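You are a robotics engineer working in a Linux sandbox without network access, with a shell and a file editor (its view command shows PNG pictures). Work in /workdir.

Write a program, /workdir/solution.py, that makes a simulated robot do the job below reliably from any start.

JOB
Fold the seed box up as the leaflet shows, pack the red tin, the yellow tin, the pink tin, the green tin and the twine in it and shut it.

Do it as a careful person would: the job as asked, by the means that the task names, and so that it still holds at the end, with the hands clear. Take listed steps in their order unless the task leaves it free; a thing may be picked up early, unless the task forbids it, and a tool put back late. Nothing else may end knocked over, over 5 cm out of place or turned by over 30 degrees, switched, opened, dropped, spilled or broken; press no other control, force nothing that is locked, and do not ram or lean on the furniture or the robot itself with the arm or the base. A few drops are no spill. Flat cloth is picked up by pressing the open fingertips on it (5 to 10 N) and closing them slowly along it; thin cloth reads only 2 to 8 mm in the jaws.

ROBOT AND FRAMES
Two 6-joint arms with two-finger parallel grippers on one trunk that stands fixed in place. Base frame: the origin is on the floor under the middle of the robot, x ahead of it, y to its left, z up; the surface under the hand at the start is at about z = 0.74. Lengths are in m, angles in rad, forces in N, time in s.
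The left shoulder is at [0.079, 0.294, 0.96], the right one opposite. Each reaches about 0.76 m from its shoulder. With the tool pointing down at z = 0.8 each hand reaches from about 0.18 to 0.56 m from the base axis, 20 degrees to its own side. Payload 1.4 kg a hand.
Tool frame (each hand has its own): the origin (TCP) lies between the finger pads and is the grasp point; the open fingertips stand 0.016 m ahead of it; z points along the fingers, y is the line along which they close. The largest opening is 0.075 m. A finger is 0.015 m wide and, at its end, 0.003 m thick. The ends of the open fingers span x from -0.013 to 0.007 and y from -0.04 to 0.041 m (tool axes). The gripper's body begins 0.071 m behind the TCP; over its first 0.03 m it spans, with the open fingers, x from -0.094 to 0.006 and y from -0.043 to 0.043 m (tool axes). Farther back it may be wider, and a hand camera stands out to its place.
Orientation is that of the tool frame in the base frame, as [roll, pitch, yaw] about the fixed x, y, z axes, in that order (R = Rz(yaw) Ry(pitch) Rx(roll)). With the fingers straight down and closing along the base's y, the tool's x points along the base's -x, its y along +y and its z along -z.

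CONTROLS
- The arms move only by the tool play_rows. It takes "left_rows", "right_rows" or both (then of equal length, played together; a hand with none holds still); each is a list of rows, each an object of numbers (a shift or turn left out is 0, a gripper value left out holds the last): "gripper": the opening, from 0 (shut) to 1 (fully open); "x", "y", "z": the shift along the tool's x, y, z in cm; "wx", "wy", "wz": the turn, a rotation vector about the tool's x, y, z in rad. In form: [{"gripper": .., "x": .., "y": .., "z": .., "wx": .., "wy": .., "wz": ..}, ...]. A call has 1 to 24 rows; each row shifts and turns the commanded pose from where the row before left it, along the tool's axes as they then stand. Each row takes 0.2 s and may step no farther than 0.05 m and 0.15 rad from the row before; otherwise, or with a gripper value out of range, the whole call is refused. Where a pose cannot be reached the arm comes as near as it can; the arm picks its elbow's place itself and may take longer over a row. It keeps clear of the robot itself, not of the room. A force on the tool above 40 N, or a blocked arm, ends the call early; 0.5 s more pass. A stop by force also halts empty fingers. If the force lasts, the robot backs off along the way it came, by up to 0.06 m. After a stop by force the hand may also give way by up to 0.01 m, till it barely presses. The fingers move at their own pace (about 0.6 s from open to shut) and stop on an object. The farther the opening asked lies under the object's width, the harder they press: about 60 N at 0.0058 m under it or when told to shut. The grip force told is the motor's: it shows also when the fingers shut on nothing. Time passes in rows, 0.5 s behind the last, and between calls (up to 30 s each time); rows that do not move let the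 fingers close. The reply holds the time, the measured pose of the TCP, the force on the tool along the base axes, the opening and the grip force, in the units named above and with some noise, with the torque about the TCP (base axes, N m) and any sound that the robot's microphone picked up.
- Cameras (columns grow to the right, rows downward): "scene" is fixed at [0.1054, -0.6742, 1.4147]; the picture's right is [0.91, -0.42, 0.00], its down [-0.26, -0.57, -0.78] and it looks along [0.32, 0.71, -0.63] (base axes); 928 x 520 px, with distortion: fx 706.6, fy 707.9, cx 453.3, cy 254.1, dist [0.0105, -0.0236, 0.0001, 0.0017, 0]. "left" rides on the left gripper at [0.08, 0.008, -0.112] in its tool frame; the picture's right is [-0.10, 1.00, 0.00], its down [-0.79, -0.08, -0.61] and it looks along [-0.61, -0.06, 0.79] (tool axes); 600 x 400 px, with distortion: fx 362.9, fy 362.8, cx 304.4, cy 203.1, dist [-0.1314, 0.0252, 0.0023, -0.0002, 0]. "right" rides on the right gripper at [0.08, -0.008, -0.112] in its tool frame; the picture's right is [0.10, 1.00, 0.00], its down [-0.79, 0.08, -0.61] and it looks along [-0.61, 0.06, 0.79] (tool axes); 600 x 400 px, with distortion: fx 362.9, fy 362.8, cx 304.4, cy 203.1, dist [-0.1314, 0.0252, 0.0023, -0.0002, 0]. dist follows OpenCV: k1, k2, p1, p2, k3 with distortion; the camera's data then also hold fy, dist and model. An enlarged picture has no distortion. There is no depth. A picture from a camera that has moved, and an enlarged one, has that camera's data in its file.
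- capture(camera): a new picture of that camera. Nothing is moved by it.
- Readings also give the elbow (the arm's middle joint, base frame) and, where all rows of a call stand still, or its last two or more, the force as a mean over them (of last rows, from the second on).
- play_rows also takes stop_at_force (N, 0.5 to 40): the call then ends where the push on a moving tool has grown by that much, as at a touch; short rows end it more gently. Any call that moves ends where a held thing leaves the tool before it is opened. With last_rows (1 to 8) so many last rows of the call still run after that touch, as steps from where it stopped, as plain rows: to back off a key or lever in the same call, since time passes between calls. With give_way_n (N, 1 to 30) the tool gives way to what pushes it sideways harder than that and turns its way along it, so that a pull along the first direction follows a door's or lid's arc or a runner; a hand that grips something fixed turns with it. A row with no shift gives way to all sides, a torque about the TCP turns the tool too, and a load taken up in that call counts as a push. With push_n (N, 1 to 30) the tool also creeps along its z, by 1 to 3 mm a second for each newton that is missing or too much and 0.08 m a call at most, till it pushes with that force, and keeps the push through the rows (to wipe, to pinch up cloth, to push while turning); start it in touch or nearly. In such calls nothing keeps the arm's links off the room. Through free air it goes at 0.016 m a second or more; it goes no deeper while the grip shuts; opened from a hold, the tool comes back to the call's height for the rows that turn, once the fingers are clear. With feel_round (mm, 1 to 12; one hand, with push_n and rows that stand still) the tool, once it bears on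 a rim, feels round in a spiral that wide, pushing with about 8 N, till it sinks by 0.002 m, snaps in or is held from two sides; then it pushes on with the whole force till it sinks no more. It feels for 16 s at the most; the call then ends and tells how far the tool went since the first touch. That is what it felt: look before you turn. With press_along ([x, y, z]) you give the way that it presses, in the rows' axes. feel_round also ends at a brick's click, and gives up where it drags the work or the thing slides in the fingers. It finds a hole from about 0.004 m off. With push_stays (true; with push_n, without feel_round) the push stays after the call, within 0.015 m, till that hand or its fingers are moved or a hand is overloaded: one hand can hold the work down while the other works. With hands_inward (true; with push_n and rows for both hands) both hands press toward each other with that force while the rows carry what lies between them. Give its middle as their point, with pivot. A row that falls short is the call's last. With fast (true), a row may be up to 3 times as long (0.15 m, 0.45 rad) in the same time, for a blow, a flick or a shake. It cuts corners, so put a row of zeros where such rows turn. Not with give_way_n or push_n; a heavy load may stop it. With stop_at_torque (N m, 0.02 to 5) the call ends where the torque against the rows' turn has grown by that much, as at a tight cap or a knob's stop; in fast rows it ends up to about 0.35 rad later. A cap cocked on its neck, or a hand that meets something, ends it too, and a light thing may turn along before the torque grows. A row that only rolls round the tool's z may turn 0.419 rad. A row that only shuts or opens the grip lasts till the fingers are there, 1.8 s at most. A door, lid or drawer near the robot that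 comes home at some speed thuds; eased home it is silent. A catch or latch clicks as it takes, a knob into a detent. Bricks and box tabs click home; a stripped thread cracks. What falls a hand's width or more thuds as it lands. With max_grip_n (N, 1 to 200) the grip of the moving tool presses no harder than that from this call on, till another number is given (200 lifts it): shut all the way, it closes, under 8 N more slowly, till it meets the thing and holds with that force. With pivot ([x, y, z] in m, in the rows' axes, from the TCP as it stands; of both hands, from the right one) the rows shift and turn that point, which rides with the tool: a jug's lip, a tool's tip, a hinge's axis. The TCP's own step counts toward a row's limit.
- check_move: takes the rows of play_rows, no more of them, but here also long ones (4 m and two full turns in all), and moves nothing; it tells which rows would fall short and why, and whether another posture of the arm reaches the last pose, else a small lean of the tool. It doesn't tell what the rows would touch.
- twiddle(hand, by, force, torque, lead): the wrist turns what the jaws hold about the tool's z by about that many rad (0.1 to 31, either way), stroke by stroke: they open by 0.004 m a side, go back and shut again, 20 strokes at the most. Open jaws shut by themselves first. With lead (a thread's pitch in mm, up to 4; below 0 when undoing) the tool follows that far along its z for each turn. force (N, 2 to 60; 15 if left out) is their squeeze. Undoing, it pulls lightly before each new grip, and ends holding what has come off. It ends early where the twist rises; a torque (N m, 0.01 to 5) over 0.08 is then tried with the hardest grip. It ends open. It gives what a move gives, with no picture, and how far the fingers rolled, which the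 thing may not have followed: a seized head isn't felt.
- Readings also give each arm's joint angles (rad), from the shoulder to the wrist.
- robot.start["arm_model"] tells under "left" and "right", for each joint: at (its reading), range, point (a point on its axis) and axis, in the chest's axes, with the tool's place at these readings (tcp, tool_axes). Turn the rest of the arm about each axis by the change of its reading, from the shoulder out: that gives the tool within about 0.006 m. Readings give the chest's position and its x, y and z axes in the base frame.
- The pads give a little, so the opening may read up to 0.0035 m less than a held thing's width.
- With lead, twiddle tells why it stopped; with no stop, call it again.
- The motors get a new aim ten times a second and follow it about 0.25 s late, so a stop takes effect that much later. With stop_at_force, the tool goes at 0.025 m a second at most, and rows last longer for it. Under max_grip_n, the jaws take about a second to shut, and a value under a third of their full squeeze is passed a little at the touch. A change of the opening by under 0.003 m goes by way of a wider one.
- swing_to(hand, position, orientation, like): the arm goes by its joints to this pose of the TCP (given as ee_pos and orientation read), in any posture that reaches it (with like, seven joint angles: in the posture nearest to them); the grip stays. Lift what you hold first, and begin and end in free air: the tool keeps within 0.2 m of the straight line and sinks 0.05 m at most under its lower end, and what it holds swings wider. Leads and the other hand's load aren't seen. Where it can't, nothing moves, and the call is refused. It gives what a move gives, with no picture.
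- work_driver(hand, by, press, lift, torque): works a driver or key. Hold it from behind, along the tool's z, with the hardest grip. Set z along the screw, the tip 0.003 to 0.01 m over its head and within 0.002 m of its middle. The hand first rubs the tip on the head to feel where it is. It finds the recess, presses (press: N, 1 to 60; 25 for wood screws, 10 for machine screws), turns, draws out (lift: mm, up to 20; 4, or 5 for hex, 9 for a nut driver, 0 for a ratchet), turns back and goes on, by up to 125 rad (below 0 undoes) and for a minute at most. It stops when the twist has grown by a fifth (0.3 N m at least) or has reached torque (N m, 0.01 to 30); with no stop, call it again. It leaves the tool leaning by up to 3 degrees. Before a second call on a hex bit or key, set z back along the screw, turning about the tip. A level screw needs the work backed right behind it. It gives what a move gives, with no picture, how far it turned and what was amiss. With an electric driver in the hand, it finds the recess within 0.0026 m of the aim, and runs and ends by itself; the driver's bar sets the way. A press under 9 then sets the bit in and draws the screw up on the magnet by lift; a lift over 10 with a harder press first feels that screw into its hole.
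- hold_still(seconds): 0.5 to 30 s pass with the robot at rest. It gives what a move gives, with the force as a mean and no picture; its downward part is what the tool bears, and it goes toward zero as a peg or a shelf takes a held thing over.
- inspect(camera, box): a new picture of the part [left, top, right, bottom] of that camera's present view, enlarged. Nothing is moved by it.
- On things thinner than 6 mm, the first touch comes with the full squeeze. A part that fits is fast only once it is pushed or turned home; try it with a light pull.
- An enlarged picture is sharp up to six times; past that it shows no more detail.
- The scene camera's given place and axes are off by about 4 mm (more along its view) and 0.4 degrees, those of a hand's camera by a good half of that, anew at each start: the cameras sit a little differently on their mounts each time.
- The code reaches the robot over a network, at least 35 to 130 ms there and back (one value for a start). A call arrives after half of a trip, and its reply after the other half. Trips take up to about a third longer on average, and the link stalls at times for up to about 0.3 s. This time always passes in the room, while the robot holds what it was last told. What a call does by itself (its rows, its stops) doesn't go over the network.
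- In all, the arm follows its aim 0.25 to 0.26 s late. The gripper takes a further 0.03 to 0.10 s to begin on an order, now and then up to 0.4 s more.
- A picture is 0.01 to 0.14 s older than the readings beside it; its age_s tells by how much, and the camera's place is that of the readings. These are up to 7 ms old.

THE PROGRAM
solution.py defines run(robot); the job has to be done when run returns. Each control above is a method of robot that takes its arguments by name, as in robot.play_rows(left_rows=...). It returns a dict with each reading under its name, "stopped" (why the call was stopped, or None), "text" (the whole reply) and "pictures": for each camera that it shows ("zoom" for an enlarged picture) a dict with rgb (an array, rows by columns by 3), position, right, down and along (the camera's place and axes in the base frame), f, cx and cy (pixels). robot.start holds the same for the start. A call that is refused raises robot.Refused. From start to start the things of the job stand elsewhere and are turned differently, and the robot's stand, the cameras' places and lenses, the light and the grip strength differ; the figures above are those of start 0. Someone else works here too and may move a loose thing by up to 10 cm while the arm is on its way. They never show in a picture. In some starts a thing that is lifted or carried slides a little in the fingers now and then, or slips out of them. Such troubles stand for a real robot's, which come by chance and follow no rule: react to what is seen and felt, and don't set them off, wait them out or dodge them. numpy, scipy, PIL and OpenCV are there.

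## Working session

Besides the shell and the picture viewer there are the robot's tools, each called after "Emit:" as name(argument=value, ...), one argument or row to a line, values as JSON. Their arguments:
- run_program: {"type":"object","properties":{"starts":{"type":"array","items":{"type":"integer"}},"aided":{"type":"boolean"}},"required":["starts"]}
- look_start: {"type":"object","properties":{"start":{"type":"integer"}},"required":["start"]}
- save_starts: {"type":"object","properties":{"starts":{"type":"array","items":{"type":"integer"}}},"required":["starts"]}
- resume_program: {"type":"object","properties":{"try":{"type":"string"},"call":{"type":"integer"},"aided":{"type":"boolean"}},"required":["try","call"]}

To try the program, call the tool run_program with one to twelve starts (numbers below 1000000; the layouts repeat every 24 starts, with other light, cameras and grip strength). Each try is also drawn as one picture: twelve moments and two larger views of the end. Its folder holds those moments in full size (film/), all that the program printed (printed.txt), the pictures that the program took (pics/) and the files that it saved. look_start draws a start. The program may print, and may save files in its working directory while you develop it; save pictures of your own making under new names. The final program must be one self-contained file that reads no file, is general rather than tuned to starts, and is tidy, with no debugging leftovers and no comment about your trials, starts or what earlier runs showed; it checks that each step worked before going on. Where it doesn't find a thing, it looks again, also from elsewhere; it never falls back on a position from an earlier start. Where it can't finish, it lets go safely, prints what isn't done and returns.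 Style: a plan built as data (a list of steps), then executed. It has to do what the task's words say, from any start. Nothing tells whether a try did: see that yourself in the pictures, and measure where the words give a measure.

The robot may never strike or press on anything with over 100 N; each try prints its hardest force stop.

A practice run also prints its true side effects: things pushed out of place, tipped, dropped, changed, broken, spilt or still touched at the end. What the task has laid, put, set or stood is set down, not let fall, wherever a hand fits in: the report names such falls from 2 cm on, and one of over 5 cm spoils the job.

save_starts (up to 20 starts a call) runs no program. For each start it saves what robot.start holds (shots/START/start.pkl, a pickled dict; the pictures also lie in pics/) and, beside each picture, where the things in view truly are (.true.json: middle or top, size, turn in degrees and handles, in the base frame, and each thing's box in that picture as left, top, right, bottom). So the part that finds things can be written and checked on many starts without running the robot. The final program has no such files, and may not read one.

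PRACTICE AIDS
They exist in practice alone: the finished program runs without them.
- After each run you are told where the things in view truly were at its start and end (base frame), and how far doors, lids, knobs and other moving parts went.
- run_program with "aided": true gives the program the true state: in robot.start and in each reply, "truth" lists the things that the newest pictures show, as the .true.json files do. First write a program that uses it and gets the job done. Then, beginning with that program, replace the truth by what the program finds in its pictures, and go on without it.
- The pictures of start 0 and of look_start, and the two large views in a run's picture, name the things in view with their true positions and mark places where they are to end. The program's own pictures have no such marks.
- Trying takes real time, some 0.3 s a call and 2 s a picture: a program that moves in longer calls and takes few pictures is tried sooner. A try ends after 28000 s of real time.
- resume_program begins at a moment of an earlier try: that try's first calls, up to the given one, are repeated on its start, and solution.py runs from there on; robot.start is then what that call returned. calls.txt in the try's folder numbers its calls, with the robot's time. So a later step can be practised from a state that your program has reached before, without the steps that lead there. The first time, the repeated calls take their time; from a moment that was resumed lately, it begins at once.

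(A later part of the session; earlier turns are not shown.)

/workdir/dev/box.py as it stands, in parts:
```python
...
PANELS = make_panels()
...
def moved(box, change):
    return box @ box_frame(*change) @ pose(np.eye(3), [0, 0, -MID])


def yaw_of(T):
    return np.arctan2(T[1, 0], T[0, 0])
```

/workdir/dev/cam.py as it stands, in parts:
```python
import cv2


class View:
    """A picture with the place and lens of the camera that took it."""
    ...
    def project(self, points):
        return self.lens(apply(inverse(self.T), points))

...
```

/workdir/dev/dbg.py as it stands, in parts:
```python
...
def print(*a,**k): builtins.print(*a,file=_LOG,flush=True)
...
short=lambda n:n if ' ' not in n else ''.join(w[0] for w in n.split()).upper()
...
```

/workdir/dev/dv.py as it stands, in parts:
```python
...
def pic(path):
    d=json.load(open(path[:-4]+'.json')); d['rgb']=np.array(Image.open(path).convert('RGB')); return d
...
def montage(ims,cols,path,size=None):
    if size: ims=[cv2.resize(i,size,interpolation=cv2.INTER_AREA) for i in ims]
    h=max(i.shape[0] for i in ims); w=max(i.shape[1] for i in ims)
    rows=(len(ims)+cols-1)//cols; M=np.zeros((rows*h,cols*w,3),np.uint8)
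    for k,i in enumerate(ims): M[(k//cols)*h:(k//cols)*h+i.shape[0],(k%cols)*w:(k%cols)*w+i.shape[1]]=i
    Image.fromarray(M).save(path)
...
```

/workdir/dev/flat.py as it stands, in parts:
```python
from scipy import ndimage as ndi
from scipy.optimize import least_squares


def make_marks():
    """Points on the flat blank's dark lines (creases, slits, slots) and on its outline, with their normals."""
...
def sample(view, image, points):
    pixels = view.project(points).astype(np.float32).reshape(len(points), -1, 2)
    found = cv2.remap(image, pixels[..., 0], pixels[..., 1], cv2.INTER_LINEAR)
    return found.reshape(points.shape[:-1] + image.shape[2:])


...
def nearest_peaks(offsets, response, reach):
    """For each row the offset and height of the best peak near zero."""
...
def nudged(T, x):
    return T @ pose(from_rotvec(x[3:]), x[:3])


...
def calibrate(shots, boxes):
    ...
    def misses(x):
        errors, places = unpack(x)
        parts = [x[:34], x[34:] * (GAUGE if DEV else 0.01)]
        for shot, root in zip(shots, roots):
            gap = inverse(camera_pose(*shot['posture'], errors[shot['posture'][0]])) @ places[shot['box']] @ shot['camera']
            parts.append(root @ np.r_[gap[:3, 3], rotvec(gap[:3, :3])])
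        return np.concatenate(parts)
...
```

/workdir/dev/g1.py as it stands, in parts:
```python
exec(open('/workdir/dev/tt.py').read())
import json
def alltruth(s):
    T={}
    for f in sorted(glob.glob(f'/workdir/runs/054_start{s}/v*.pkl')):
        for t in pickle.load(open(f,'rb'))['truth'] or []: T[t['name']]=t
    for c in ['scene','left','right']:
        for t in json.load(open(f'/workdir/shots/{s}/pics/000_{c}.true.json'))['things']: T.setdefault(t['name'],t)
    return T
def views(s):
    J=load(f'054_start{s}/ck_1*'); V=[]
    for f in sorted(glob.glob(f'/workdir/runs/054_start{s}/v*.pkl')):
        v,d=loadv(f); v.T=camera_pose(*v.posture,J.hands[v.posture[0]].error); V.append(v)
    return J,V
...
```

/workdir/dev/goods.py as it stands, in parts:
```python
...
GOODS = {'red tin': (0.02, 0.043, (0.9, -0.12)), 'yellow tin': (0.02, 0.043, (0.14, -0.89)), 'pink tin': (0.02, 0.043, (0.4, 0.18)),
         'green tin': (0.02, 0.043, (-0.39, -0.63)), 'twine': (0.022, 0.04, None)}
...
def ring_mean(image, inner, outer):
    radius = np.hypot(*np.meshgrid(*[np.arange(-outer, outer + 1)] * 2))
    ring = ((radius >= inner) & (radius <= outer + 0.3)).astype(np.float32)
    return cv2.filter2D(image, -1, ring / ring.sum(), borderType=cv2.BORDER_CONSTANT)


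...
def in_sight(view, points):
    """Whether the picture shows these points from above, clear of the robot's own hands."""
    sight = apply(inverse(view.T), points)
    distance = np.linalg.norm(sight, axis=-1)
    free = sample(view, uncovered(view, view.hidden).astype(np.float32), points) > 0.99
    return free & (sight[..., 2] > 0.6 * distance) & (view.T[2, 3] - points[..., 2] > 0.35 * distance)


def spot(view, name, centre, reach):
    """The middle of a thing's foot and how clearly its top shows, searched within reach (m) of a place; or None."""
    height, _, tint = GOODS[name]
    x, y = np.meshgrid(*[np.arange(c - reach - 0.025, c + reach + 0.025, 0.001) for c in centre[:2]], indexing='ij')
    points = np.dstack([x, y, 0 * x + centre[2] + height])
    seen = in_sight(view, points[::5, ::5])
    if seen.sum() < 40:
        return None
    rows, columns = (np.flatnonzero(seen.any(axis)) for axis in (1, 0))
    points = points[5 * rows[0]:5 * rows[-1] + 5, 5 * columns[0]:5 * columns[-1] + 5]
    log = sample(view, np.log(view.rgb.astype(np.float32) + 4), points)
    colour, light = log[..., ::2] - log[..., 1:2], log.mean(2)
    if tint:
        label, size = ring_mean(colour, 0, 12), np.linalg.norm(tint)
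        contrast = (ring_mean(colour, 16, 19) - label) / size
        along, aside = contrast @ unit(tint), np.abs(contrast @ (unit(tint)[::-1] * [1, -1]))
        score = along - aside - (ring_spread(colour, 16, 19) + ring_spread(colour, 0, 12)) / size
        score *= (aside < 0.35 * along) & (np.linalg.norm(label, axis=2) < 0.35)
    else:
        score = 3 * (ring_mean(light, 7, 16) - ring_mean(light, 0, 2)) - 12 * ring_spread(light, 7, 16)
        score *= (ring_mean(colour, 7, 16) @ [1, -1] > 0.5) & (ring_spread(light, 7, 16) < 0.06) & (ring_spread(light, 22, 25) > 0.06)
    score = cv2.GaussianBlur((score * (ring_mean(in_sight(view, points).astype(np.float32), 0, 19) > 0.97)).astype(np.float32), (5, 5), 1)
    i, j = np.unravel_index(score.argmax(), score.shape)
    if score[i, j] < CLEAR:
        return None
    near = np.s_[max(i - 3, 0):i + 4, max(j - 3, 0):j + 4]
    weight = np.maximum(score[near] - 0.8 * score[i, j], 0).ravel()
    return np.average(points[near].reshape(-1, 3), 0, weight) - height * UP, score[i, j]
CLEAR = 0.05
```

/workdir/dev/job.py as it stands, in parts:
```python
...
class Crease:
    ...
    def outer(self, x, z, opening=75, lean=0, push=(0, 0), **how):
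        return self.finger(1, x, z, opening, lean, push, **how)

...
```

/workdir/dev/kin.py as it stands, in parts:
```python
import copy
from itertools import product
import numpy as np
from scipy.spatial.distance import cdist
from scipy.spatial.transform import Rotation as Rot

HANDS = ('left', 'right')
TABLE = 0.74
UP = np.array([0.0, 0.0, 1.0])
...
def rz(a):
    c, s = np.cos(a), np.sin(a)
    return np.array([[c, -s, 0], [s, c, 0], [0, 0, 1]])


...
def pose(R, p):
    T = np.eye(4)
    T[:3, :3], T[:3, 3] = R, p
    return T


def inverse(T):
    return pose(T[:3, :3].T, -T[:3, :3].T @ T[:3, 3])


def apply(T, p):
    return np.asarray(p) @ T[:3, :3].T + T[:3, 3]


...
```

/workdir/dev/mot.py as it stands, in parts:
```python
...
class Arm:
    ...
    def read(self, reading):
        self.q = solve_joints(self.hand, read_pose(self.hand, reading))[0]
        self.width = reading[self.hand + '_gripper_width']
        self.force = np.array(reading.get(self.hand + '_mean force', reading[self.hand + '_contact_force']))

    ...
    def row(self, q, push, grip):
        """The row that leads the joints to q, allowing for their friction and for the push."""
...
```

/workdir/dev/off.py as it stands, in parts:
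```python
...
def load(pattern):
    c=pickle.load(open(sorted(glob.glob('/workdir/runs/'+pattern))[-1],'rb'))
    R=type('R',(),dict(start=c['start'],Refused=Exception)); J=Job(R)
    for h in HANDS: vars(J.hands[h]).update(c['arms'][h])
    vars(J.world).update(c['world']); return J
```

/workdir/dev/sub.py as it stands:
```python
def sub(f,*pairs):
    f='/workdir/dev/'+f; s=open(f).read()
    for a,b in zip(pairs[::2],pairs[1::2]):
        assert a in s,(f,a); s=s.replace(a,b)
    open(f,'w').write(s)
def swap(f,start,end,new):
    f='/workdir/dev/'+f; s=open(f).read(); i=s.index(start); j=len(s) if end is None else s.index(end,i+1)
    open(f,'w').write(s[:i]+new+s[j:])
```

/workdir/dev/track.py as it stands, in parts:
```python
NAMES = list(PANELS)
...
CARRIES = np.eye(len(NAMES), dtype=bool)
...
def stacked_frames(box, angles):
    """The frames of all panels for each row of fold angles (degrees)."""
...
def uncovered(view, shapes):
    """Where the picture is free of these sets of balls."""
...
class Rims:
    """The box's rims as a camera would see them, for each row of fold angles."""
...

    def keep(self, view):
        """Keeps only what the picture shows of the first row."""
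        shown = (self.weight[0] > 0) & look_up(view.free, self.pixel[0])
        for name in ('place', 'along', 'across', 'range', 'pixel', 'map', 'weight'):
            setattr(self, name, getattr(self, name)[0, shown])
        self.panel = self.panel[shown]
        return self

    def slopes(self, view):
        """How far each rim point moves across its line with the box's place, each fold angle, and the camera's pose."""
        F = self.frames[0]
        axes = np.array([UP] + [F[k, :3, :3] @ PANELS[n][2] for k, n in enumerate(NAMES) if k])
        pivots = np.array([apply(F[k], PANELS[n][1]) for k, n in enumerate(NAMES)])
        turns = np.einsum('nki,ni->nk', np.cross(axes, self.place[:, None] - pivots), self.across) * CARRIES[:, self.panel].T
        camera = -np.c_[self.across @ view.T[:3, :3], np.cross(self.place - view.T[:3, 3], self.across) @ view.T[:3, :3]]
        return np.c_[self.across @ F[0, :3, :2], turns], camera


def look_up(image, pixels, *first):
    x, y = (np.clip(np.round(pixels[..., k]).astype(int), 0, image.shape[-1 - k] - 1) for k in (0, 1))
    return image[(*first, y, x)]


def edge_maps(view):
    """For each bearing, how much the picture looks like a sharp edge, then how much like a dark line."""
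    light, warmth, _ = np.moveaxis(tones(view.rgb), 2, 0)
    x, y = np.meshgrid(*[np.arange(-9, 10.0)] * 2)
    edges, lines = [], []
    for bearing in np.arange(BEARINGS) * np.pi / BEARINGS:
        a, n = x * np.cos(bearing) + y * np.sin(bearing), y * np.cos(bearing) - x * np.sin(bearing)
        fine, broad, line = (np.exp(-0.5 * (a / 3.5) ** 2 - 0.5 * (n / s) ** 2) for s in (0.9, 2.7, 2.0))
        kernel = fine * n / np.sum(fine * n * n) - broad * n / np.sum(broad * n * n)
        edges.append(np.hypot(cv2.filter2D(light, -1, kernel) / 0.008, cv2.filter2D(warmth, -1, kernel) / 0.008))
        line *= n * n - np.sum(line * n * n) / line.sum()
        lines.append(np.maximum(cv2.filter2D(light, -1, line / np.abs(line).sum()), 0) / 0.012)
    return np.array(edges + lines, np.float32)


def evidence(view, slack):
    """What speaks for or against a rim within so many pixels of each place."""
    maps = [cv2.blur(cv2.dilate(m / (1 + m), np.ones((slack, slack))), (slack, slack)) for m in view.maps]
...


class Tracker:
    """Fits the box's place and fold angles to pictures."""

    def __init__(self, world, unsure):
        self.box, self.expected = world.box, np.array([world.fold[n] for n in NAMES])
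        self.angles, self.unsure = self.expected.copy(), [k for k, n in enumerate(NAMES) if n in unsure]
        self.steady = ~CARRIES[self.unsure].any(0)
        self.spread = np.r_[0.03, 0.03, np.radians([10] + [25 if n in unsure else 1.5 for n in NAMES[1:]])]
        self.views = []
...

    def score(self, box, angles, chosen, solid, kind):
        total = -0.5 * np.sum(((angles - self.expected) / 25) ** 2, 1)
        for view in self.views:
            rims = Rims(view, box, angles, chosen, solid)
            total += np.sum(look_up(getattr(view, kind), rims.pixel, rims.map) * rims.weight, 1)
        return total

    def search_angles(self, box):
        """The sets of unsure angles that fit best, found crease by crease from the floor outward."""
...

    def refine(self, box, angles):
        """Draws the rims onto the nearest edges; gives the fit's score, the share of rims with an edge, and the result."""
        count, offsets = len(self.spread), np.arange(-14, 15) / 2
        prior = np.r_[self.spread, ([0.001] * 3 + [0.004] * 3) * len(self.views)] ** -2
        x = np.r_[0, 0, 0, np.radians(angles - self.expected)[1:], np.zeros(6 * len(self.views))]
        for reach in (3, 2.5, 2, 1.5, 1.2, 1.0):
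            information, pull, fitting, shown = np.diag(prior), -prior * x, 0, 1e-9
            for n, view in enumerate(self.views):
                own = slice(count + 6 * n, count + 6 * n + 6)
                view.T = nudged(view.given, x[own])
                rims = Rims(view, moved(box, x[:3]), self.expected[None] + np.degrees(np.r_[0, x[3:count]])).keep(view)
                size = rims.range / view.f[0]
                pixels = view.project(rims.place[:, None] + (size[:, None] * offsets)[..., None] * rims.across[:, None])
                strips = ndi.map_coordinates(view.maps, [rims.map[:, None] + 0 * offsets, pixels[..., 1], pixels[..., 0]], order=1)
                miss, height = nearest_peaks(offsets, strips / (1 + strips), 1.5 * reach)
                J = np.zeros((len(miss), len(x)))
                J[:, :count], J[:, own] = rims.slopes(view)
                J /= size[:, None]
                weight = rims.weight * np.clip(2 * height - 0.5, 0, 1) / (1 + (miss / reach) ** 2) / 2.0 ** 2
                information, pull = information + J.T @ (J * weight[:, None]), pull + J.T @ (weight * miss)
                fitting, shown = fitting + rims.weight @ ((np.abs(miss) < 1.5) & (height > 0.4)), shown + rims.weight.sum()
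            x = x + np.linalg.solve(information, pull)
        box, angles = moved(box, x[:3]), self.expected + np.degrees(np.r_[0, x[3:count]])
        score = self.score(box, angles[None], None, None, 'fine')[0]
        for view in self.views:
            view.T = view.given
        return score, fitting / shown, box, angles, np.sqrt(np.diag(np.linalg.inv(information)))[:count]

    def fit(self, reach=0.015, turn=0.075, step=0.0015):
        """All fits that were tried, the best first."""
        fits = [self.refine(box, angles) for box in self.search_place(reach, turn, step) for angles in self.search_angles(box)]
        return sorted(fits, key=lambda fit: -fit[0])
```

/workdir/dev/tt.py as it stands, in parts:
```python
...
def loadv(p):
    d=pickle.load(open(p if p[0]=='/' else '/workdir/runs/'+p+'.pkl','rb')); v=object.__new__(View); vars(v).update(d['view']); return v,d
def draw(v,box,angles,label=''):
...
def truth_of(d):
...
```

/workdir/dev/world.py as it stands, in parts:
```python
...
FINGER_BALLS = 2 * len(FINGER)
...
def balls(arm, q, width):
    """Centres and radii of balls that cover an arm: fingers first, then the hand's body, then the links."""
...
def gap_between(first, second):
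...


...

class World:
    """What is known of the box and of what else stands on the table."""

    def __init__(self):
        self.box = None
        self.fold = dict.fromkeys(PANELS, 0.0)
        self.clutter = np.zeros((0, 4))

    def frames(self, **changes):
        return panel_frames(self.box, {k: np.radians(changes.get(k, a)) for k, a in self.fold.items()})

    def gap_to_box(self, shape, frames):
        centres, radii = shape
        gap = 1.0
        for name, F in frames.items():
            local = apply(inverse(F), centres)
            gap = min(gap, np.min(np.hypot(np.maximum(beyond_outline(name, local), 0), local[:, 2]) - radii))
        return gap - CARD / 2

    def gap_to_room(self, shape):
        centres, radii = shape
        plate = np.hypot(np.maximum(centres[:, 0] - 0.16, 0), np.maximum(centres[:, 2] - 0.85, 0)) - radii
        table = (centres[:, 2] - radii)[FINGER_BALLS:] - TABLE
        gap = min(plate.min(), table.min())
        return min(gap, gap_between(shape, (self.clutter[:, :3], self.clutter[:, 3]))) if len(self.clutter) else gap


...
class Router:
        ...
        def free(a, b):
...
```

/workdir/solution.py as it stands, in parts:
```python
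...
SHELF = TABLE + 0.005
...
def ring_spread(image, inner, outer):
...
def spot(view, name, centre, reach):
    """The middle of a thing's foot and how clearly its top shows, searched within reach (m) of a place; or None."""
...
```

```bash
cd /workdir; cat > /tmp/g4.py <<'E'
__name__='x'; exec(open('/workdir/dev/g1.py').read())
np.set_printoptions(precision=2); s=5
T=alltruth(s); J,V=views(s); c=np.array(T['twine']['centre']); v=V[-2]; g=np.arange(-40,41)*.001; P=np.stack(np.broadcast_arrays(c[0]+g[:,None],c[1]+g[None],0.767),-1)
log=sample(v,np.log(v.rgb.astype(np.float32)+4),P); light=log.mean(2); print(light[42,10:62]); print(light[18:66,35])
r=np.hypot(*np.meshgrid(np.arange(81)-35,np.arange(81)-42)); print([(k,light[(r>k-.5)&(r<k+.5)].mean().round(2),light[(r>k-.5)&(r<k+.5)].std().round(2)) for k in range(0,22,2)]); print(ring_spread(light,7,16)[40:45,33:38], light[(r>=7)&(r<16.3)].std())
E
python3 /tmp/g4.py | sed 's/np.float32//g'
```

```text
[4.48 4.5  4.5  4.48 4.48 4.61 4.77 4.82 4.82 4.82 4.82 4.83 4.83 4.83 4.84 4.84 4.86 4.87 4.88 4.88 4.88 4.73 4.37 4.13 4.14 4.16 4.15 4.11 4.2  4.54 4.83 4.93 4.92
 4.92 4.91 4.92 4.92 4.92 4.93 4.93 4.93 4.92 4.93 4.93 4.94 4.8  4.35 3.91 3.81 3.83 3.99 4.2 ]
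[4.6  4.36 4.24 4.35 4.62 4.91 4.98 4.97 4.97 4.97 4.97 4.96 4.97 4.97 4.97 4.96 4.96 4.96 4.96 4.96 4.87 4.42 4.11 4.12 4.16 4.16 4.16 4.14 4.37 4.69 4.79 4.76 4.75
 4.74 4.72 4.7  4.69 4.7  4.71 4.74 4.76 4.78 4.82 4.86 4.95 5.02 5.06 5.06]
[(0, (4.16), (0.0)), (2, (4.14), (0.03)), (4, (4.64), (0.21)), (6, (4.88), (0.07)), (8, (4.87), (0.08)), (10, (4.86), (0.1)), (12, (4.85), (0.1)), (14, (4.85), (0.11)), (16, (4.86), (0.1)), (18, (4.87), (0.1)), (20, (4.73), (0.13))]
[[0.1 0.1 0.1 0.1 0.1]
 [0.1 0.1 0.1 0.1 0.1]
 [0.1 0.1 0.1 0.1 0.1]
 [0.1 0.1 0.1 0.1 0.1]
 [0.1 0.1 0.1 0.1 0.1]] 0.09942495
```

```bash
cd /workdir; python3 - <<'E'
import sys; sys.path.insert(0,'dev')
from sub import *
swap('goods.py',"        score = 3 * (ring_mean(light, 7","    score = cv2.Gaussian","""        score = 2 * (ring_mean(light, 6, 16) - ring_mean(light, 0, 2)) - 4 * ring_spread(light, 6, 16) - 8 * ring_spread(colour, 6, 16)
        score *= (ring_mean(colour, 6, 16) @ [1, -1] > 0.5) & (ring_spread(light, 6, 16) < 0.14) & (ring_spread(light, 22, 25) > 0.05)
""")
E
dev/mk d3; python3 /tmp/g2.py | tail -2
```

```text
twine 38 score pct [0.23 0.48 0.59 0.78] err [ 1.63 -0.08] [2.69 2.48] per start [2 4 4 3 3 4 4 3 3 2 3 3]
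   col [ 0.   -0.    0.3  -0.46] [0.01 0.01 0.03 0.04] bad [(0.64, 11, 3), (0.48, 5, 15), (0.42, 4, 9), (0.25, 6, 3), (0.24, 2, 3), (0.22, 6, 15)]
```

```bash
cd /workdir; cat > /tmp/g5.py <<'E'
__name__='x'; exec(open('/workdir/dev/g1.py').read())
ims=[]
for s,i in ((11,3),(5,15),(4,9),(6,3),(2,3),(6,15)):
    J,V=views(s); v=V[i]; c,sc=spot(v,'twine',(.55,.05,SHELF),.4); g=np.arange(-80,80)*.0005; P=np.stack(np.broadcast_arrays(c[0]-g[:,None],c[1]-g[None],0.767),-1)
    ims.append(sample(v,v.rgb,P))
montage(ims,6,'/tmp/a.png')
E
python3 /tmp/g5.py
```

```text
(no output)
```

View /tmp/a.png

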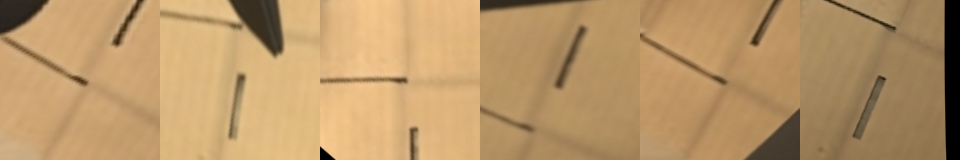

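```bash
cd /workdir; python3 - <<'E'
import sys; sys.path.insert(0,'dev')
from sub import *
swap('goods.py',"        score = 2 * (ring_mean(light, 6","    score = cv2.Gaussian","""        lines = ring_spread(cv2.blur(light, (2, 2)) - cv2.medianBlur(light, 5), 7, 15)
        darkest = cv2.erode(cv2.blur(light, (2, 2)), (np.abs(np.hypot(*np.mgrid[-9:10, -9:10]) - 8) < 1).astype(np.uint8))
        score = 2 * (darkest - ring_mean(light, 0, 2)) - 3 * ring_spread(light, 6, 16) - 5 * ring_spread(colour, 6, 16)
        score *= (ring_mean(colour, 6, 16) @ [1, -1] > 0.5) & (ring_spread(light, 6, 16) < 0.14) & (ring_spread(light, 22, 25) > 0.05)
""")
sub('goods.py',"        lines = ring_spread(cv2.blur(light, (2, 2)) - cv2.medianBlur(light, 5), 7, 15)\n","")
E
dev/mk d3; python3 /tmp/g2.py | tail -2
```

```text
twine 38 score pct [0.07 0.4  0.53 0.72] err [1.77 0.05] [2.68 2.48] per start [2 4 4 3 3 4 4 3 3 2 3 3]
   col [ 0.   -0.    0.3  -0.46] [0.01 0.01 0.03 0.03] bad [(0.1, 11, 3)]
```

```bash
cd /workdir; python3 - <<'E'
import sys; sys.path.insert(0,'dev')
from sub import *
sub('goods.py',"\nCLEAR = 0.05\n","\n","score[i, j] < CLEAR","score[i, j] < 0.2")
E
cat >> dev/goods.py <<'E'


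def bare_table(views, box):
    """The cells of the table that some picture shows in the colour of wood or card."""
    floor = apply(box, np.stack(np.meshgrid(np.linspace(-0.08, 0.08, 9), np.linspace(-0.26, 0.1, 19), [0.0]), -1)[:, :, 0])
    bare, logs = np.zeros(GRID.shape[:2]), [np.log(cv2.blur(view.rgb.astype(np.float32), (3, 3)) + 4) for view in views]
    for camera in {view.camera for view in views}:
        own = [(view, log[..., ::2] - log[..., 1:2], log.mean(2)) for view, log in zip(views, logs) if view.camera == camera]
        card = np.concatenate([sample(view, colour, floor)[in_sight(view, floor)] for view, colour, _ in own])
        for view, colour, light in own if len(card) > 30 else []:
            red, blue = np.moveaxis(colour - np.median(card, 0), 2, 0)
            like = (np.abs(red + 0.03) < 0.08) & (np.abs(blue - 0.04) < 0.13)
            if like.mean() > 0.02:
                like &= light > np.percentile(light[like], 75) - 0.7
                bare += (sample(view, cv2.erode(like.astype(np.float32), np.ones((3, 3))), GRID) > 0.9) & in_sight(view, GRID)
    return bare
E
python3 - <<'E'
import sys; sys.path.insert(0,'/workdir/dev')
from sub import *
sub('world.py',"class World:","""CELL = 0.005
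GRID = np.stack(np.meshgrid(np.arange(0.1, 0.9, CELL), np.arange(-0.6, 0.7, CELL), [TABLE], indexing='ij'), -1)[:, :, 0]


class World:""")
E
dev/mk d3; cat > /tmp/c1.py <<'E'
__name__='x'; exec(open('/workdir/dev/g1.py').read())
from dv import pic
ims=[]
for s in range(12):
    T=alltruth(s); J,V=views(s)
    for v in V: v.camera=v.posture[0]
    sv=View(pic(sorted(glob.glob(f'/workdir/runs/054_start{s}/pics/*_scene.png'))[-1])); sv.camera='scene'; sv.hidden=[balls(a,a.q,a.width) for a in J.hands.arm.values()]
    b=bare_table(V,J.world.box); b2=bare_table([sv],J.world.box)
    im=np.dstack([np.clip(b*60,0,255)+0*b,np.clip(b*60,0,255),b2*255]).astype(np.uint8); im=cv2.resize(im[::-1,::-1],None,fx=1.8,fy=1.8,interpolation=cv2.INTER_NEAREST)
    f=lambda p:(int((0.7-p[1])/CELL*1.8),int((0.9-p[0])/CELL*1.8))
    for n,(_,_,_,o) in PANELS.items(): cv2.polylines(im,[np.array([f(p) for p in apply(J.world.box,np.c_[o,0*o[:,0]])])],True,(255,0,0))
    for n,t in T.items():
        if n.startswith('seed'): continue
        if 'corners' in t: cv2.polylines(im,[np.array([f(p) for p in t['corners']])],True,(0,255,255))
        else: cv2.polylines(im,[np.array([f(t['centre']+rz(np.radians(t['yaw']))@(np.array(t['size'])*[a,c,0]/2)) for a,c in((1,1),(1,-1),(-1,-1),(-1,1))])],True,(0,255,0))
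    cv2.putText(im,str(s),(3,24),0,0.9,(255,0,0),2); ims.append(im)
montage(ims,3,'/tmp/a.png')
E
python3 /tmp/c1.py
```

```text
(no output)
```

View /tmp/a.png

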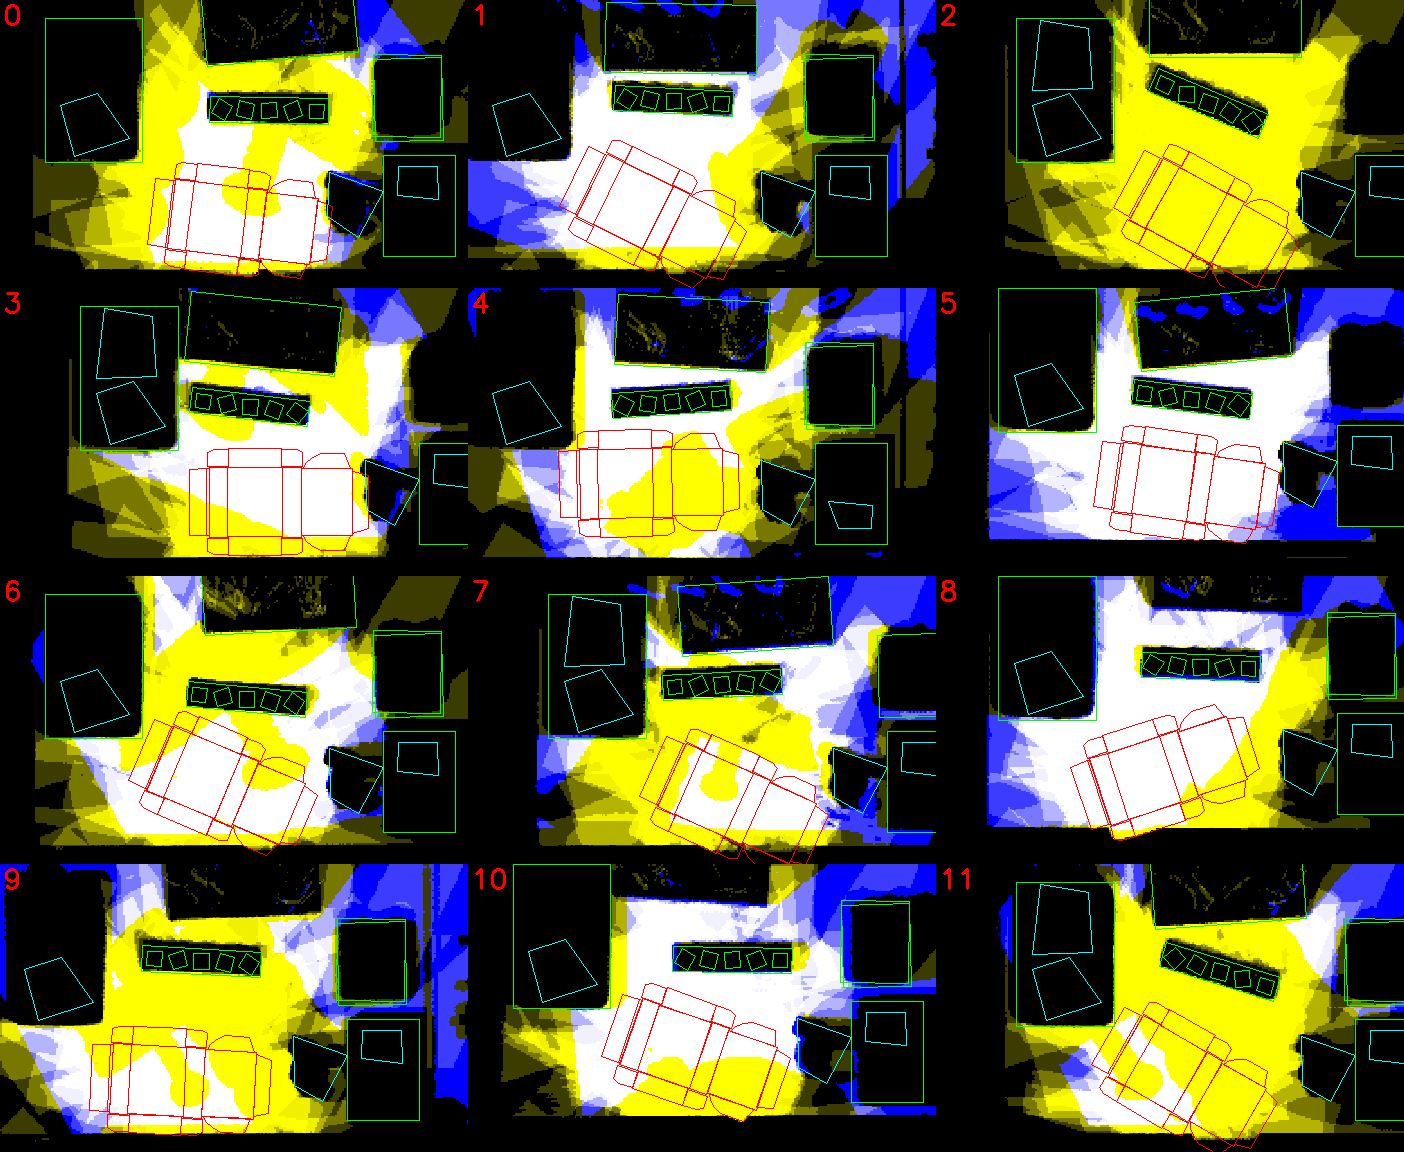

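```bash
cd /workdir; python3 - <<'E'
import sys; sys.path.insert(0,'dev')
from sub import *
sub('kin.py',"import copy\nfrom itertools import product\nimport numpy as np\n","import copy\nfrom itertools import product\n\nimport cv2\nimport numpy as np\nfrom scipy import ndimage as ndi\nfrom scipy.optimize import least_squares\n")
sub('cam.py',"import cv2\n\n\n","")
sub('flat.py',"from scipy import ndimage as ndi\nfrom scipy.optimize import least_squares\n\n\n","", "(GAUGE if DEV else 0.01)","0.01")
sub('world.py',"        self.clutter = np.zeros((0, 4))\n","        self.goods, self.packed = {}, []\n        self.clutter = np.ones((2, 2, 2))\n",
"""        gap = min(plate.min(), table.min())
        return min(gap, gap_between(shape, (self.clutter[:, :3], self.clutter[:, 3]))) if len(self.clutter) else gap
""","""        return min(plate.min(), table.min(), np.min((self.to_clutter(centres) - radii)[FINGER_BALLS * picking:]))

    def furnish(self, heights):
        solid = heights[..., None] > CELL * np.arange(80)
        self.clutter = (ndi.distance_transform_edt(~solid) * CELL).astype(np.float32)

    def to_clutter(self, points):
        return ndi.map_coordinates(self.clutter, np.moveaxis((points - GRID[0, 0]) / CELL, -1, 0), order=1, mode='nearest')
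""","def gap_to_room(self, shape):","def gap_to_room(self, shape, picking=False):")
swap('goods.py',"def bare_table",None,'''def bare_table(views, box):
    """The cells of the table that some picture shows in the colour of wood or card."""
    floor = apply(box, np.stack(np.meshgrid(np.linspace(-0.08, 0.08, 9), np.linspace(-0.26, 0.1, 19), [0.0]), -1)[:, :, 0])
    bare = GRID[..., 0] < 0.2
    for hand in HANDS:
        own = [view for view in views if view.posture[0] == hand]
        logs = [np.log(cv2.blur(view.rgb.astype(np.float32), (3, 3)) + 4) for view in own]
        card = np.median(np.concatenate([sample(view, log[..., ::2] - log[..., 1:2], floor)[in_sight(view, floor)] for view, log in zip(own, logs)]), 0)
        for view, log in zip(own, logs):
            like = np.all(np.abs(log[..., ::2] - log[..., 1:2] - card - [-0.03, 0.04]) < [0.08, 0.13], 2)
            if like.mean() > 0.02:
                like &= log.mean(2) > np.percentile(log.mean(2)[like], 75) - 0.7
                bare |= (sample(view, cv2.erode(like.astype(np.float32), np.ones((3, 3))), GRID) > 0.9) & in_sight(view, GRID)
    return ndi.binary_opening(ndi.binary_closing(np.pad(bare, 4, 'edge'), np.ones((3, 3))), np.ones((4, 4)))[4:-4, 4:-4]


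def clutter_heights(bare, feet):
    """How high things may stand where the table is not bare: low round the goods, tall behind them, where the leaflet is."""
    depth = ndi.distance_transform_edt(~bare) * CELL
    distance = cdist(GRID.reshape(-1, 3)[:, :2], feet[:, :2])
    nearest, away = feet[distance.argmin(1)].reshape(GRID.shape), distance.min(1).reshape(bare.shape)
    behind = (GRID[..., 0] > nearest[..., 0] + 0.05) & (np.abs(GRID[..., 1] - np.median(feet[:, 1])) < 0.3)
    heights = np.where(behind, np.minimum(0.01 + 2.7 * depth, 0.28), np.minimum(0.03 + depth, 0.1)) * ~bare
    return np.where(away < 0.025, 0.027, np.where(away < 0.062, 0.012 * ~bare, heights))
''')
E
dev/mk d3; cat > /tmp/c2.py <<'E'
__name__='x'; exec(open('/workdir/dev/g1.py').read())
import time
ims=[]; out={}
for s in range(12):
    T=alltruth(s); J,V=views(s); t0=time.process_time()
    feet=np.array([[*T[n]['centre'][:2],SHELF] for n in GOODS]); H=clutter_heights(bare_table(V,J.world.box),feet); out[s]=(H,feet)
    J.world.furnish(H); dt=time.process_time()-t0
    im=cv2.applyColorMap(np.clip(H*1800,0,255).astype(np.uint8),cv2.COLORMAP_VIRIDIS)[::-1,::-1,::-1]; ims.append(cv2.resize(im,None,fx=1.3,fy=1.3))
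pickle.dump(out,open('/workdir/dev/maps.pkl','wb')); print(dt)
montage(ims,4,'/tmp/a.png')
c=pickle.load(open(sorted(glob.glob('/workdir/runs/048_start5/ck_*'))[-1],'rb')); print(c['step'],c['world']['fold'])
for r in ('024','043','046'):
  for f in sorted(glob.glob(f'/workdir/runs/{r}_start5/ck_*')): c=pickle.load(open(f,'rb')); print(c['step'],{k:round(a) for k,a in c['world']['fold'].items() if a>1})
E
python3 /tmp/c2.py
```

```text
0.9909231599999995
18 {'floor': 0.0, 'front': 89.4, 'top': 87.0, 'inner': 92.2, 'back': 90.5, 'lid': 50.6, 'flap': 62.0, 'far side': 89.1, 'far front ear': 89.6, 'far back ear': 90.3, 'far wing': 95.7, 'near side': 89.1, 'near front ear': 89.6, 'near back ear': 90.3, 'near wing': 97.3}
2 {'far side': 78}
3 {'far side': 78}
4 {'far side': 78, 'near side': 80}
5 {'far side': 78, 'far front ear': 78, 'near side': 80}
6 {'far side': 78, 'far front ear': 78, 'near side': 80, 'near front ear': 78}
7 {'far side': 78, 'far front ear': 78, 'far back ear': 78, 'near side': 80, 'near front ear': 78}
8 {'far side': 78, 'far front ear': 78, 'far back ear': 78, 'near side': 80, 'near front ear': 78, 'near back ear': 78}
10 {'far side': 79, 'far front ear': 90, 'far back ear': 78, 'near side': 78, 'near front ear': 90, 'near back ear': 78}
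11 {'far side': 79, 'far front ear': 90, 'far back ear': 90, 'near side': 78, 'near front ear': 90, 'near back ear': 78}
12 {'far side': 79, 'far front ear': 90, 'far back ear': 90, 'near side': 78, 'near front ear': 89, 'near back ear': 90}
13 {'front': 50, 'inner': 36, 'far side': 78, 'far front ear': 90, 'far back ear': 90, 'near side': 78, 'near front ear': 90, 'near back ear': 90}
9 {'far side': 79, 'far front ear': 90, 'far back ear': 78, 'near side': 80, 'near front ear': 77, 'near back ear': 78}
14 {'front': 89, 'top': 88, 'inner': 91, 'far side': 78, 'far front ear': 90, 'far back ear': 90, 'near side': 89, 'near front ear': 90, 'near back ear': 90}
15 {'front': 89, 'top': 88, 'inner': 91, 'far side': 78, 'far front ear': 90, 'far back ear': 90, 'far wing': 103, 'near side': 89, 'near front ear': 90, 'near back ear': 90}
16 {'front': 89, 'top': 88, 'inner': 91, 'far side': 89, 'far front ear': 90, 'far back ear': 90, 'far wing': 103, 'near side': 89, 'near front ear': 90, 'near back ear': 90, 'near wing': 97}
17 {'front': 89, 'top': 88, 'inner': 91, 'back': 8, 'lid': 6, 'flap': 79, 'far side': 89, 'far front ear': 90, 'far back ear': 90, 'far wing': 103, 'near side': 89, 'near front ear': 90, 'near back ear': 90, 'near wing': 97}
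18 {'front': 89, 'top': 88, 'inner': 91, 'back': 6, 'lid': 2, 'flap': 103, 'far side': 89, 'far front ear': 90, 'far back ear': 90, 'far wing': 102, 'near side': 89, 'near front ear': 90, 'near back ear': 90, 'near wing': 97}
```

View /tmp/a.png

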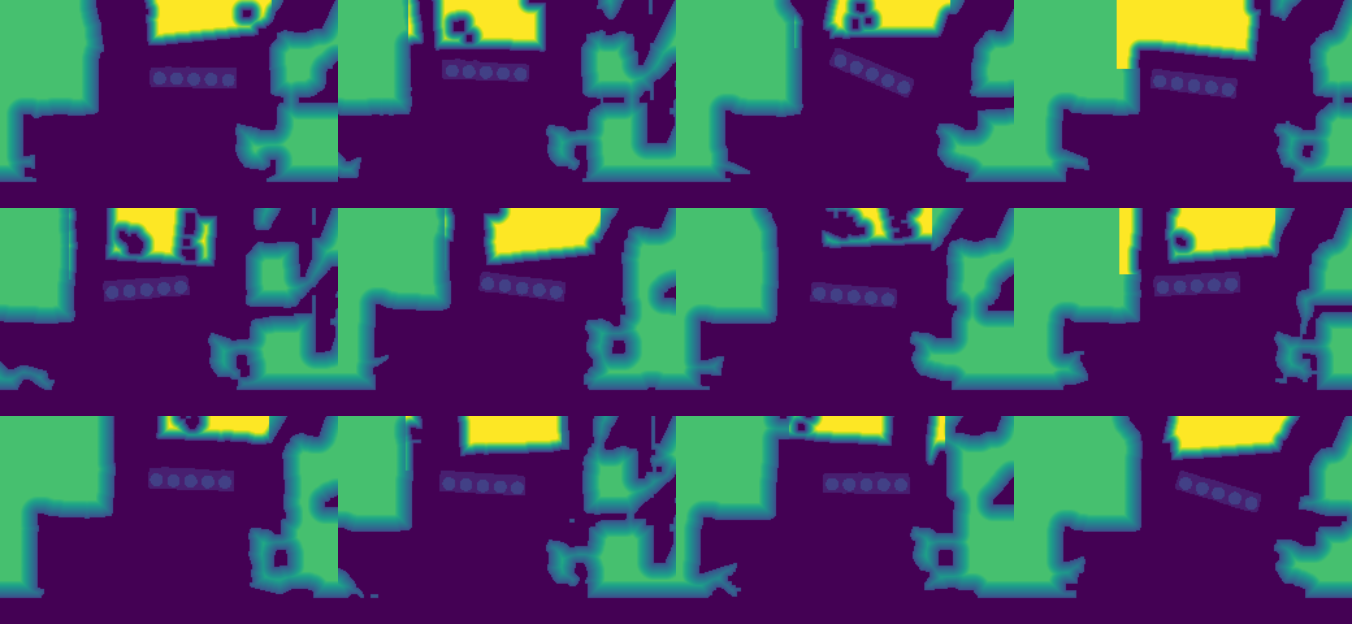

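```bash
cd /workdir; python3 - <<'E'
import sys; sys.path.insert(0,'dev')
from sub import *
sub('goods.py',"    return ndi.binary_opening(ndi.binary_closing(np.pad(bare, 4, 'edge'), np.ones((3, 3))), np.ones((4, 4)))[4:-4, 4:-4]\n",
"""    parts = ndi.label(ndi.binary_opening(ndi.binary_closing(np.pad(bare, 4, 'edge'), np.ones((3, 3))), np.ones((4, 4))))[0][4:-4, 4:-4]
    return parts == parts[0, 0]
""")
swap('track.py',"    def slopes(self, view):","def look_up",'''    def slopes(self, view):
        """How many pixels each rim point moves across its line with the box's place and angles, and with the camera's pose."""
        across = self.across * (view.f[0] / self.range)[:, None]
        camera = -np.c_[across @ view.T[:3, :3], np.cross(self.place - view.T[:3, 3], across) @ view.T[:3, :3]]
        return np.einsum('nki,ni->nk', motions(self.frames[0], self.panel, self.place), across), camera


def motions(frames, panels, places):
    """How points of these panels move with the box's place and with each fold angle."""
    axes = np.array([UP] + [frames[k, :3, :3] @ PANELS[name][2] for k, name in enumerate(NAMES) if k])
    pivots = np.array([apply(frames[k], PANELS[name][1]) for k, name in enumerate(NAMES)])
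    turns = np.cross(axes, places[:, None] - pivots) * CARRIES[:, panels].T[..., None]
    return np.concatenate([np.tile(frames[0, :3, :2].T, (len(places), 1, 1)), turns], 1)


''')
swap('track.py',"class Tracker:","    def score(self",'''Fit = namedtuple('Fit', 'score share box angles')
CAMERA_SPREAD = np.array([0.001] * 3 + [0.004] * 3)


class Tracker:
    """Fits the box's place and fold angles to pictures."""

    def __init__(self, world, unsure):
        self.box, self.expected = world.box, np.array([world.fold[n] for n in NAMES])
        self.angles, self.unsure = self.expected.copy(), [k for k, n in enumerate(NAMES) if n in unsure]
        self.steady = ~CARRIES[self.unsure].any(0)
        self.spread = np.r_[0.03, 0.03, np.radians([10] + [25 if n in unsure else 1.5 for n in NAMES[1:]])]
        self.views = []

    def add(self, view):
        view.maps = edge_maps(view)
        view.coarse, view.fine, view.given = evidence(view, 7), evidence(view, 3), view.T
        self.views.append(view)

    def corners(self, box, angles):
        """The panels and places of the corners that matter: the floor's and those of the unsure panels."""
        frames, panels = stacked_frames(box, angles[None])[0], [0] + self.unsure
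        places = [apply(frames[k], np.pad(PANELS[NAMES[k]][3], ((0, 0), (0, 1)))) for k in panels]
        return frames, np.repeat(panels, list(map(len, places))), np.concatenate(places)

    def information(self, view):
        rims = Rims(view, self.box, self.angles[None]).keep(view)
        J, C = (slope * rims.weight[:, None] / 3 for slope in rims.slopes(view))
        return J.T @ J - J.T @ C @ np.linalg.solve(C.T @ C + np.diag(CAMERA_SPREAD ** -2), C.T @ J)

    def doubts(self, outlooks):
        """How far (m) a corner might still be off after one more picture, for each of these outlooks (None: no more)."""
        known = sum(map(self.information, self.views), np.diag(self.spread ** -2))
        M = motions(*self.corners(self.box, self.angles))
        spreads = [np.linalg.inv(known if view is None else known + self.information(view)) for view in outlooks]
        return np.array([np.sqrt(np.einsum('nki,kl,nli->n', M, spread, M, optimize=True).max()) for spread in spreads])

    def search_place(self, box, reach, turn, step, count):
        """The places within reach (m) and turn (rad) of this one where the steady panels fit best."""
        shifts, turns = np.arange(-reach, reach + step / 2, step), np.arange(-turn, turn + 1e-6, step / 0.12)
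        grid = np.stack(np.meshgrid(shifts, shifts, indexing='ij'), -1).reshape(-1, 1, 2)
        scores = np.zeros((len(turns), len(grid)))
        for view, (n, angle) in product(self.views, enumerate(turns)):
            rims = Rims(view, moved(box, (0, 0, angle)), self.angles[None], self.steady).keep(view, reach > 0.03)
            scores[n] += look_up(view.coarse, view.project(rims.place + grid @ box[:3, :2].T), rims.map) @ rims.weight
        scores = scores.reshape(len(turns), len(shifts), -1) - 2 * np.linalg.norm(grid, axis=2).reshape(len(shifts), -1) / reach
        peaks = np.argwhere(scores == ndi.maximum_filter(scores, 5))
        return [moved(box, (shifts[i], shifts[j], turns[n])) for n, i, j in peaks[np.argsort(-scores[tuple(peaks.T)])[:count]]]

''')
swap('track.py',"    def refine(self",None,'''    def refine(self, box, angles):
        """Draws the rims onto the nearest edges; the fit's share is that of the rims that then lie on an edge."""
        count, offsets = len(self.spread), np.arange(-14, 15) / 2
        prior = np.r_[self.spread, np.tile(CAMERA_SPREAD, len(self.views))] ** -2
        x = np.r_[0, 0, 0, np.radians(angles - self.expected)[1:], np.zeros(6 * len(self.views))]
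        for reach in (3, 2.5, 2, 1.5, 1.2, 1.0):
            information, pull, fitting, shown = np.diag(prior), -prior * x, 0, 5
            for n, view in enumerate(self.views):
                own = slice(count + 6 * n, count + 6 * n + 6)
                view.T = nudged(view.given, x[own])
                rims = Rims(view, moved(box, x[:3]), self.expected[None] + np.degrees(np.r_[0, x[3:count]])).keep(view)
                if len(rims.place):
                    pixels = view.project(rims.place[:, None] + np.outer(rims.range / view.f[0], offsets)[..., None] * rims.across[:, None])
                    strips = ndi.map_coordinates(view.maps, [rims.map[:, None] + 0 * offsets, pixels[..., 1], pixels[..., 0]], order=1)
                    miss, height = nearest_peaks(offsets, strips / (1 + strips), 1.5 * reach)
                    J = np.zeros((len(miss), len(x)))
                    J[:, :count], J[:, own] = rims.slopes(view)
                    weight = rims.weight * np.clip(2 * height - 0.5, 0, 1) / (1 + (miss / reach) ** 2) / 2.0 ** 2
                    information, pull = information + J.T @ (J * weight[:, None]), pull + J.T @ (weight * miss)
                    fitting, shown = fitting + rims.weight @ ((np.abs(miss) < 1.5) & (height > 0.4)), shown + rims.weight.sum()
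            x = x + np.linalg.solve(information, pull)
        box, angles = moved(box, x[:3]), self.expected + np.degrees(np.r_[0, x[3:count]])
        score = self.score(box, angles[None], None, None, 'fine')[0]
        for view in self.views:
            view.T = view.given
        return Fit(score, fitting / shown, box, angles)

    def fit(self, wide):
        """The best fit, and by how much its score leads that of any fit that differs from it."""
        if wide:
            places = [self.search_place(box, 0.006, 0.04, 0.0015, 1)[0] for box in self.search_place(self.box, 0.12, 0.45, 0.004, 4)]
        else:
            places = self.search_place(self.box, 0.018, 0.1, 0.0015, 2)
        best, *others = sorted((self.refine(box, angles) for box in places for angles in self.search_angles(box)), key=lambda fit: -fit.score)
        corners = self.corners(best.box, best.angles)[2]
        rivals = [fit.score for fit in others if np.linalg.norm(self.corners(fit.box, fit.angles)[2] - corners, axis=1).max() > 0.005]
        return best, best.score - max(rivals, default=0)
''')
sub('track.py','''    def keep(self, view):
        """Keeps only what the picture shows of the first row."""
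        shown = (self.weight[0] > 0) & look_up(view.free, self.pixel[0])
''','''    def keep(self, view, hidden_too=False):
        """Keeps only what the picture shows of the first row."""
        shown = (self.weight[0] > 0) & (look_up(view.free, self.pixel[0]) | hidden_too)
''')
sub('kin.py',"import copy\n","import copy\nfrom collections import namedtuple\n")
sub('goods.py',"uncovered(view, view.hidden).astype","view.free.astype")
sub('tt.py',"vars(v).update(d['view']); return","vars(v).update(d['view']); v.free=d['view']['free'] if 'free' in d['view'] else uncovered(v,v.hidden); return")
E
dev/mk d3; ls runs/*/v000.pkl | sed 's/.v000.pkl//;s/runs.//' | tr '\n' ' '; for r in 043 046 048 053; do echo $r $(ls runs/${r}_start5/v*.pkl | wc -l); done
cat > /tmp/t1.py <<'E'
exec(open('/workdir/dev/tt.py').read())
import time
rng=np.random.default_rng(0)
for r in ('043','046','048'):
  for f in sorted(glob.glob(f'/workdir/runs/{r}_start5/v*.pkl'))[::2]:
    v,d=loadv(f); W=truth_of(d); TW=truth_of(d)
    uns=[n for n in PANELS if abs(d['fold'][n]-W.fold[n])>2.5 and n!='top']
    for n in uns: W.fold[n]=d['fold'][n]
    W.box=moved(W.box,rng.normal(0,1,3)*[.004,.004,.02]); t=Tracker(W,uns); t.add(v); t0=time.process_time(); b,lead=t.fit(False); dt=time.process_time()-t0
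    t.box,t.angles=b.box,b.angles; e=inverse(TW.box)@b.box
    print(f[-19:-4],f'share {b.share:.2f} score {b.score:.0f} lead {lead:.1f} doubt {1000*t.doubts([None])[0]:.1f} cpu {dt:.1f} err',(1000*e[:2,3]).round(1),round(np.degrees(yaw_of(e)),1),{short(n):(round(b.angles[NAMES.index(n)]),round(TW.fold[n])) for n in uns})
E
python3 /tmp/t1.py
```

```text
013_start4 013_start5 015_start5 018_start5 019_start5 020_start5 022_start5 023_start5 024_start5 025_start5 026_start5 027_start5 028_start5 029_start5 030_start5 031_start5 032_start5 033_start5 034_start5 036_start5 038_start5 040_start5 041_start5 042_start5 043_start5 044_start5 045_start5 046_start5 047_start5 048_start5 049_start5 050_start5 051_start5 052_start5 053_start5 054_start0 054_start1 054_start10 054_start11 054_start2 054_start3 054_start4 054_start5 054_start6 054_start7 054_start8 054_start9 043 14
046 16
048 8
053 5
043_start5/v000 share 0.91 score 61 lead 60.6 doubt 2.2 cpu 0.3 err [0.1 0.1] -0.6 {}
043_start5/v002 share 0.92 score 94 lead 73.8 doubt 2.1 cpu 0.4 err [-0.8 -0.1] -0.3 {}
043_start5/v004 share 0.89 score 61 lead 45.4 doubt 2.2 cpu 0.2 err [ 1.1 -1.1] -0.2 {}
043_start5/v006 share 0.91 score 102 lead 89.9 doubt 2.1 cpu 0.4 err [-0.7  0.5] -0.1 {}
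043_start5/v008 share 0.93 score 40 lead 28.4 doubt 2.3 cpu 0.2 err [1.3 0.5] 0.0 {}
043_start5/v010 share 0.84 score 46 lead 41.7 doubt 2.5 cpu 0.2 err [0.4 0.3] 0.2 {'front': (3, 3)}
043_start5/v012 share 0.92 score 77 lead 2.6 doubt 2.4 cpu 0.4 err [1.2 1.7] -0.3 {'front': (57, 50), 'inner': (21, 36)}
046_start5/v000 share 0.90 score 88 lead 88.2 doubt 2.5 cpu 0.3 err [2.2 0.9] -0.9 {}
046_start5/v002 share 0.83 score 19 lead 15.0 doubt 3.5 cpu 0.1 err [0.2 0.9] -0.6 {}
046_start5/v004 share 0.83 score 20 lead 15.3 doubt 4.4 cpu 0.2 err [0.4 0.6] -0.9 {'FW': (6, 8)}
046_start5/v006 share 0.84 score 23 lead 18.4 doubt 22.7 cpu 0.2 err [1.1 0. ] -1.3 {'FS': (78, 89)}
046_start5/v008 share 0.88 score 25 lead 19.9 doubt 4.5 cpu 0.2 err [-1.1  2.1] -0.8 {'NW': (16, 17)}
046_start5/v010 share 0.89 score 37 lead 26.8 doubt 3.0 cpu 0.2 err [0.6 1.3] -0.2 {}
046_start5/v012 share 0.89 score 46 lead 16.5 doubt 3.6 cpu 0.3 err [ 1.7 -0.6] -1.0 {'lid': (9, 6)}
046_start5/v014 share 0.75 score 36 lead 2.5 doubt 3.5 cpu 1.0 err [4.2 3.7] -1.9 {'back': (3, 8), 'lid': (7, 7)}
048_start5/v000 share 0.83 score 31 lead 29.6 doubt 2.9 cpu 0.2 err [1.6 0.6] -0.6 {}
048_start5/v002 share 0.87 score 50 lead 47.1 doubt 2.8 cpu 0.2 err [5.2 1. ] -0.7 {}
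048_start5/v004 share 0.91 score 53 lead 12.4 doubt 2.8 cpu 0.3 err [ 1.1 -1. ] -0.7 {'lid': (9, 8)}
048_start5/v006 share 0.93 score 63 lead 62.9 doubt 3.8 cpu 0.3 err [0.1 0.6] 0.2 {'lid': (11, 12), 'FW': (98, 96)}
```

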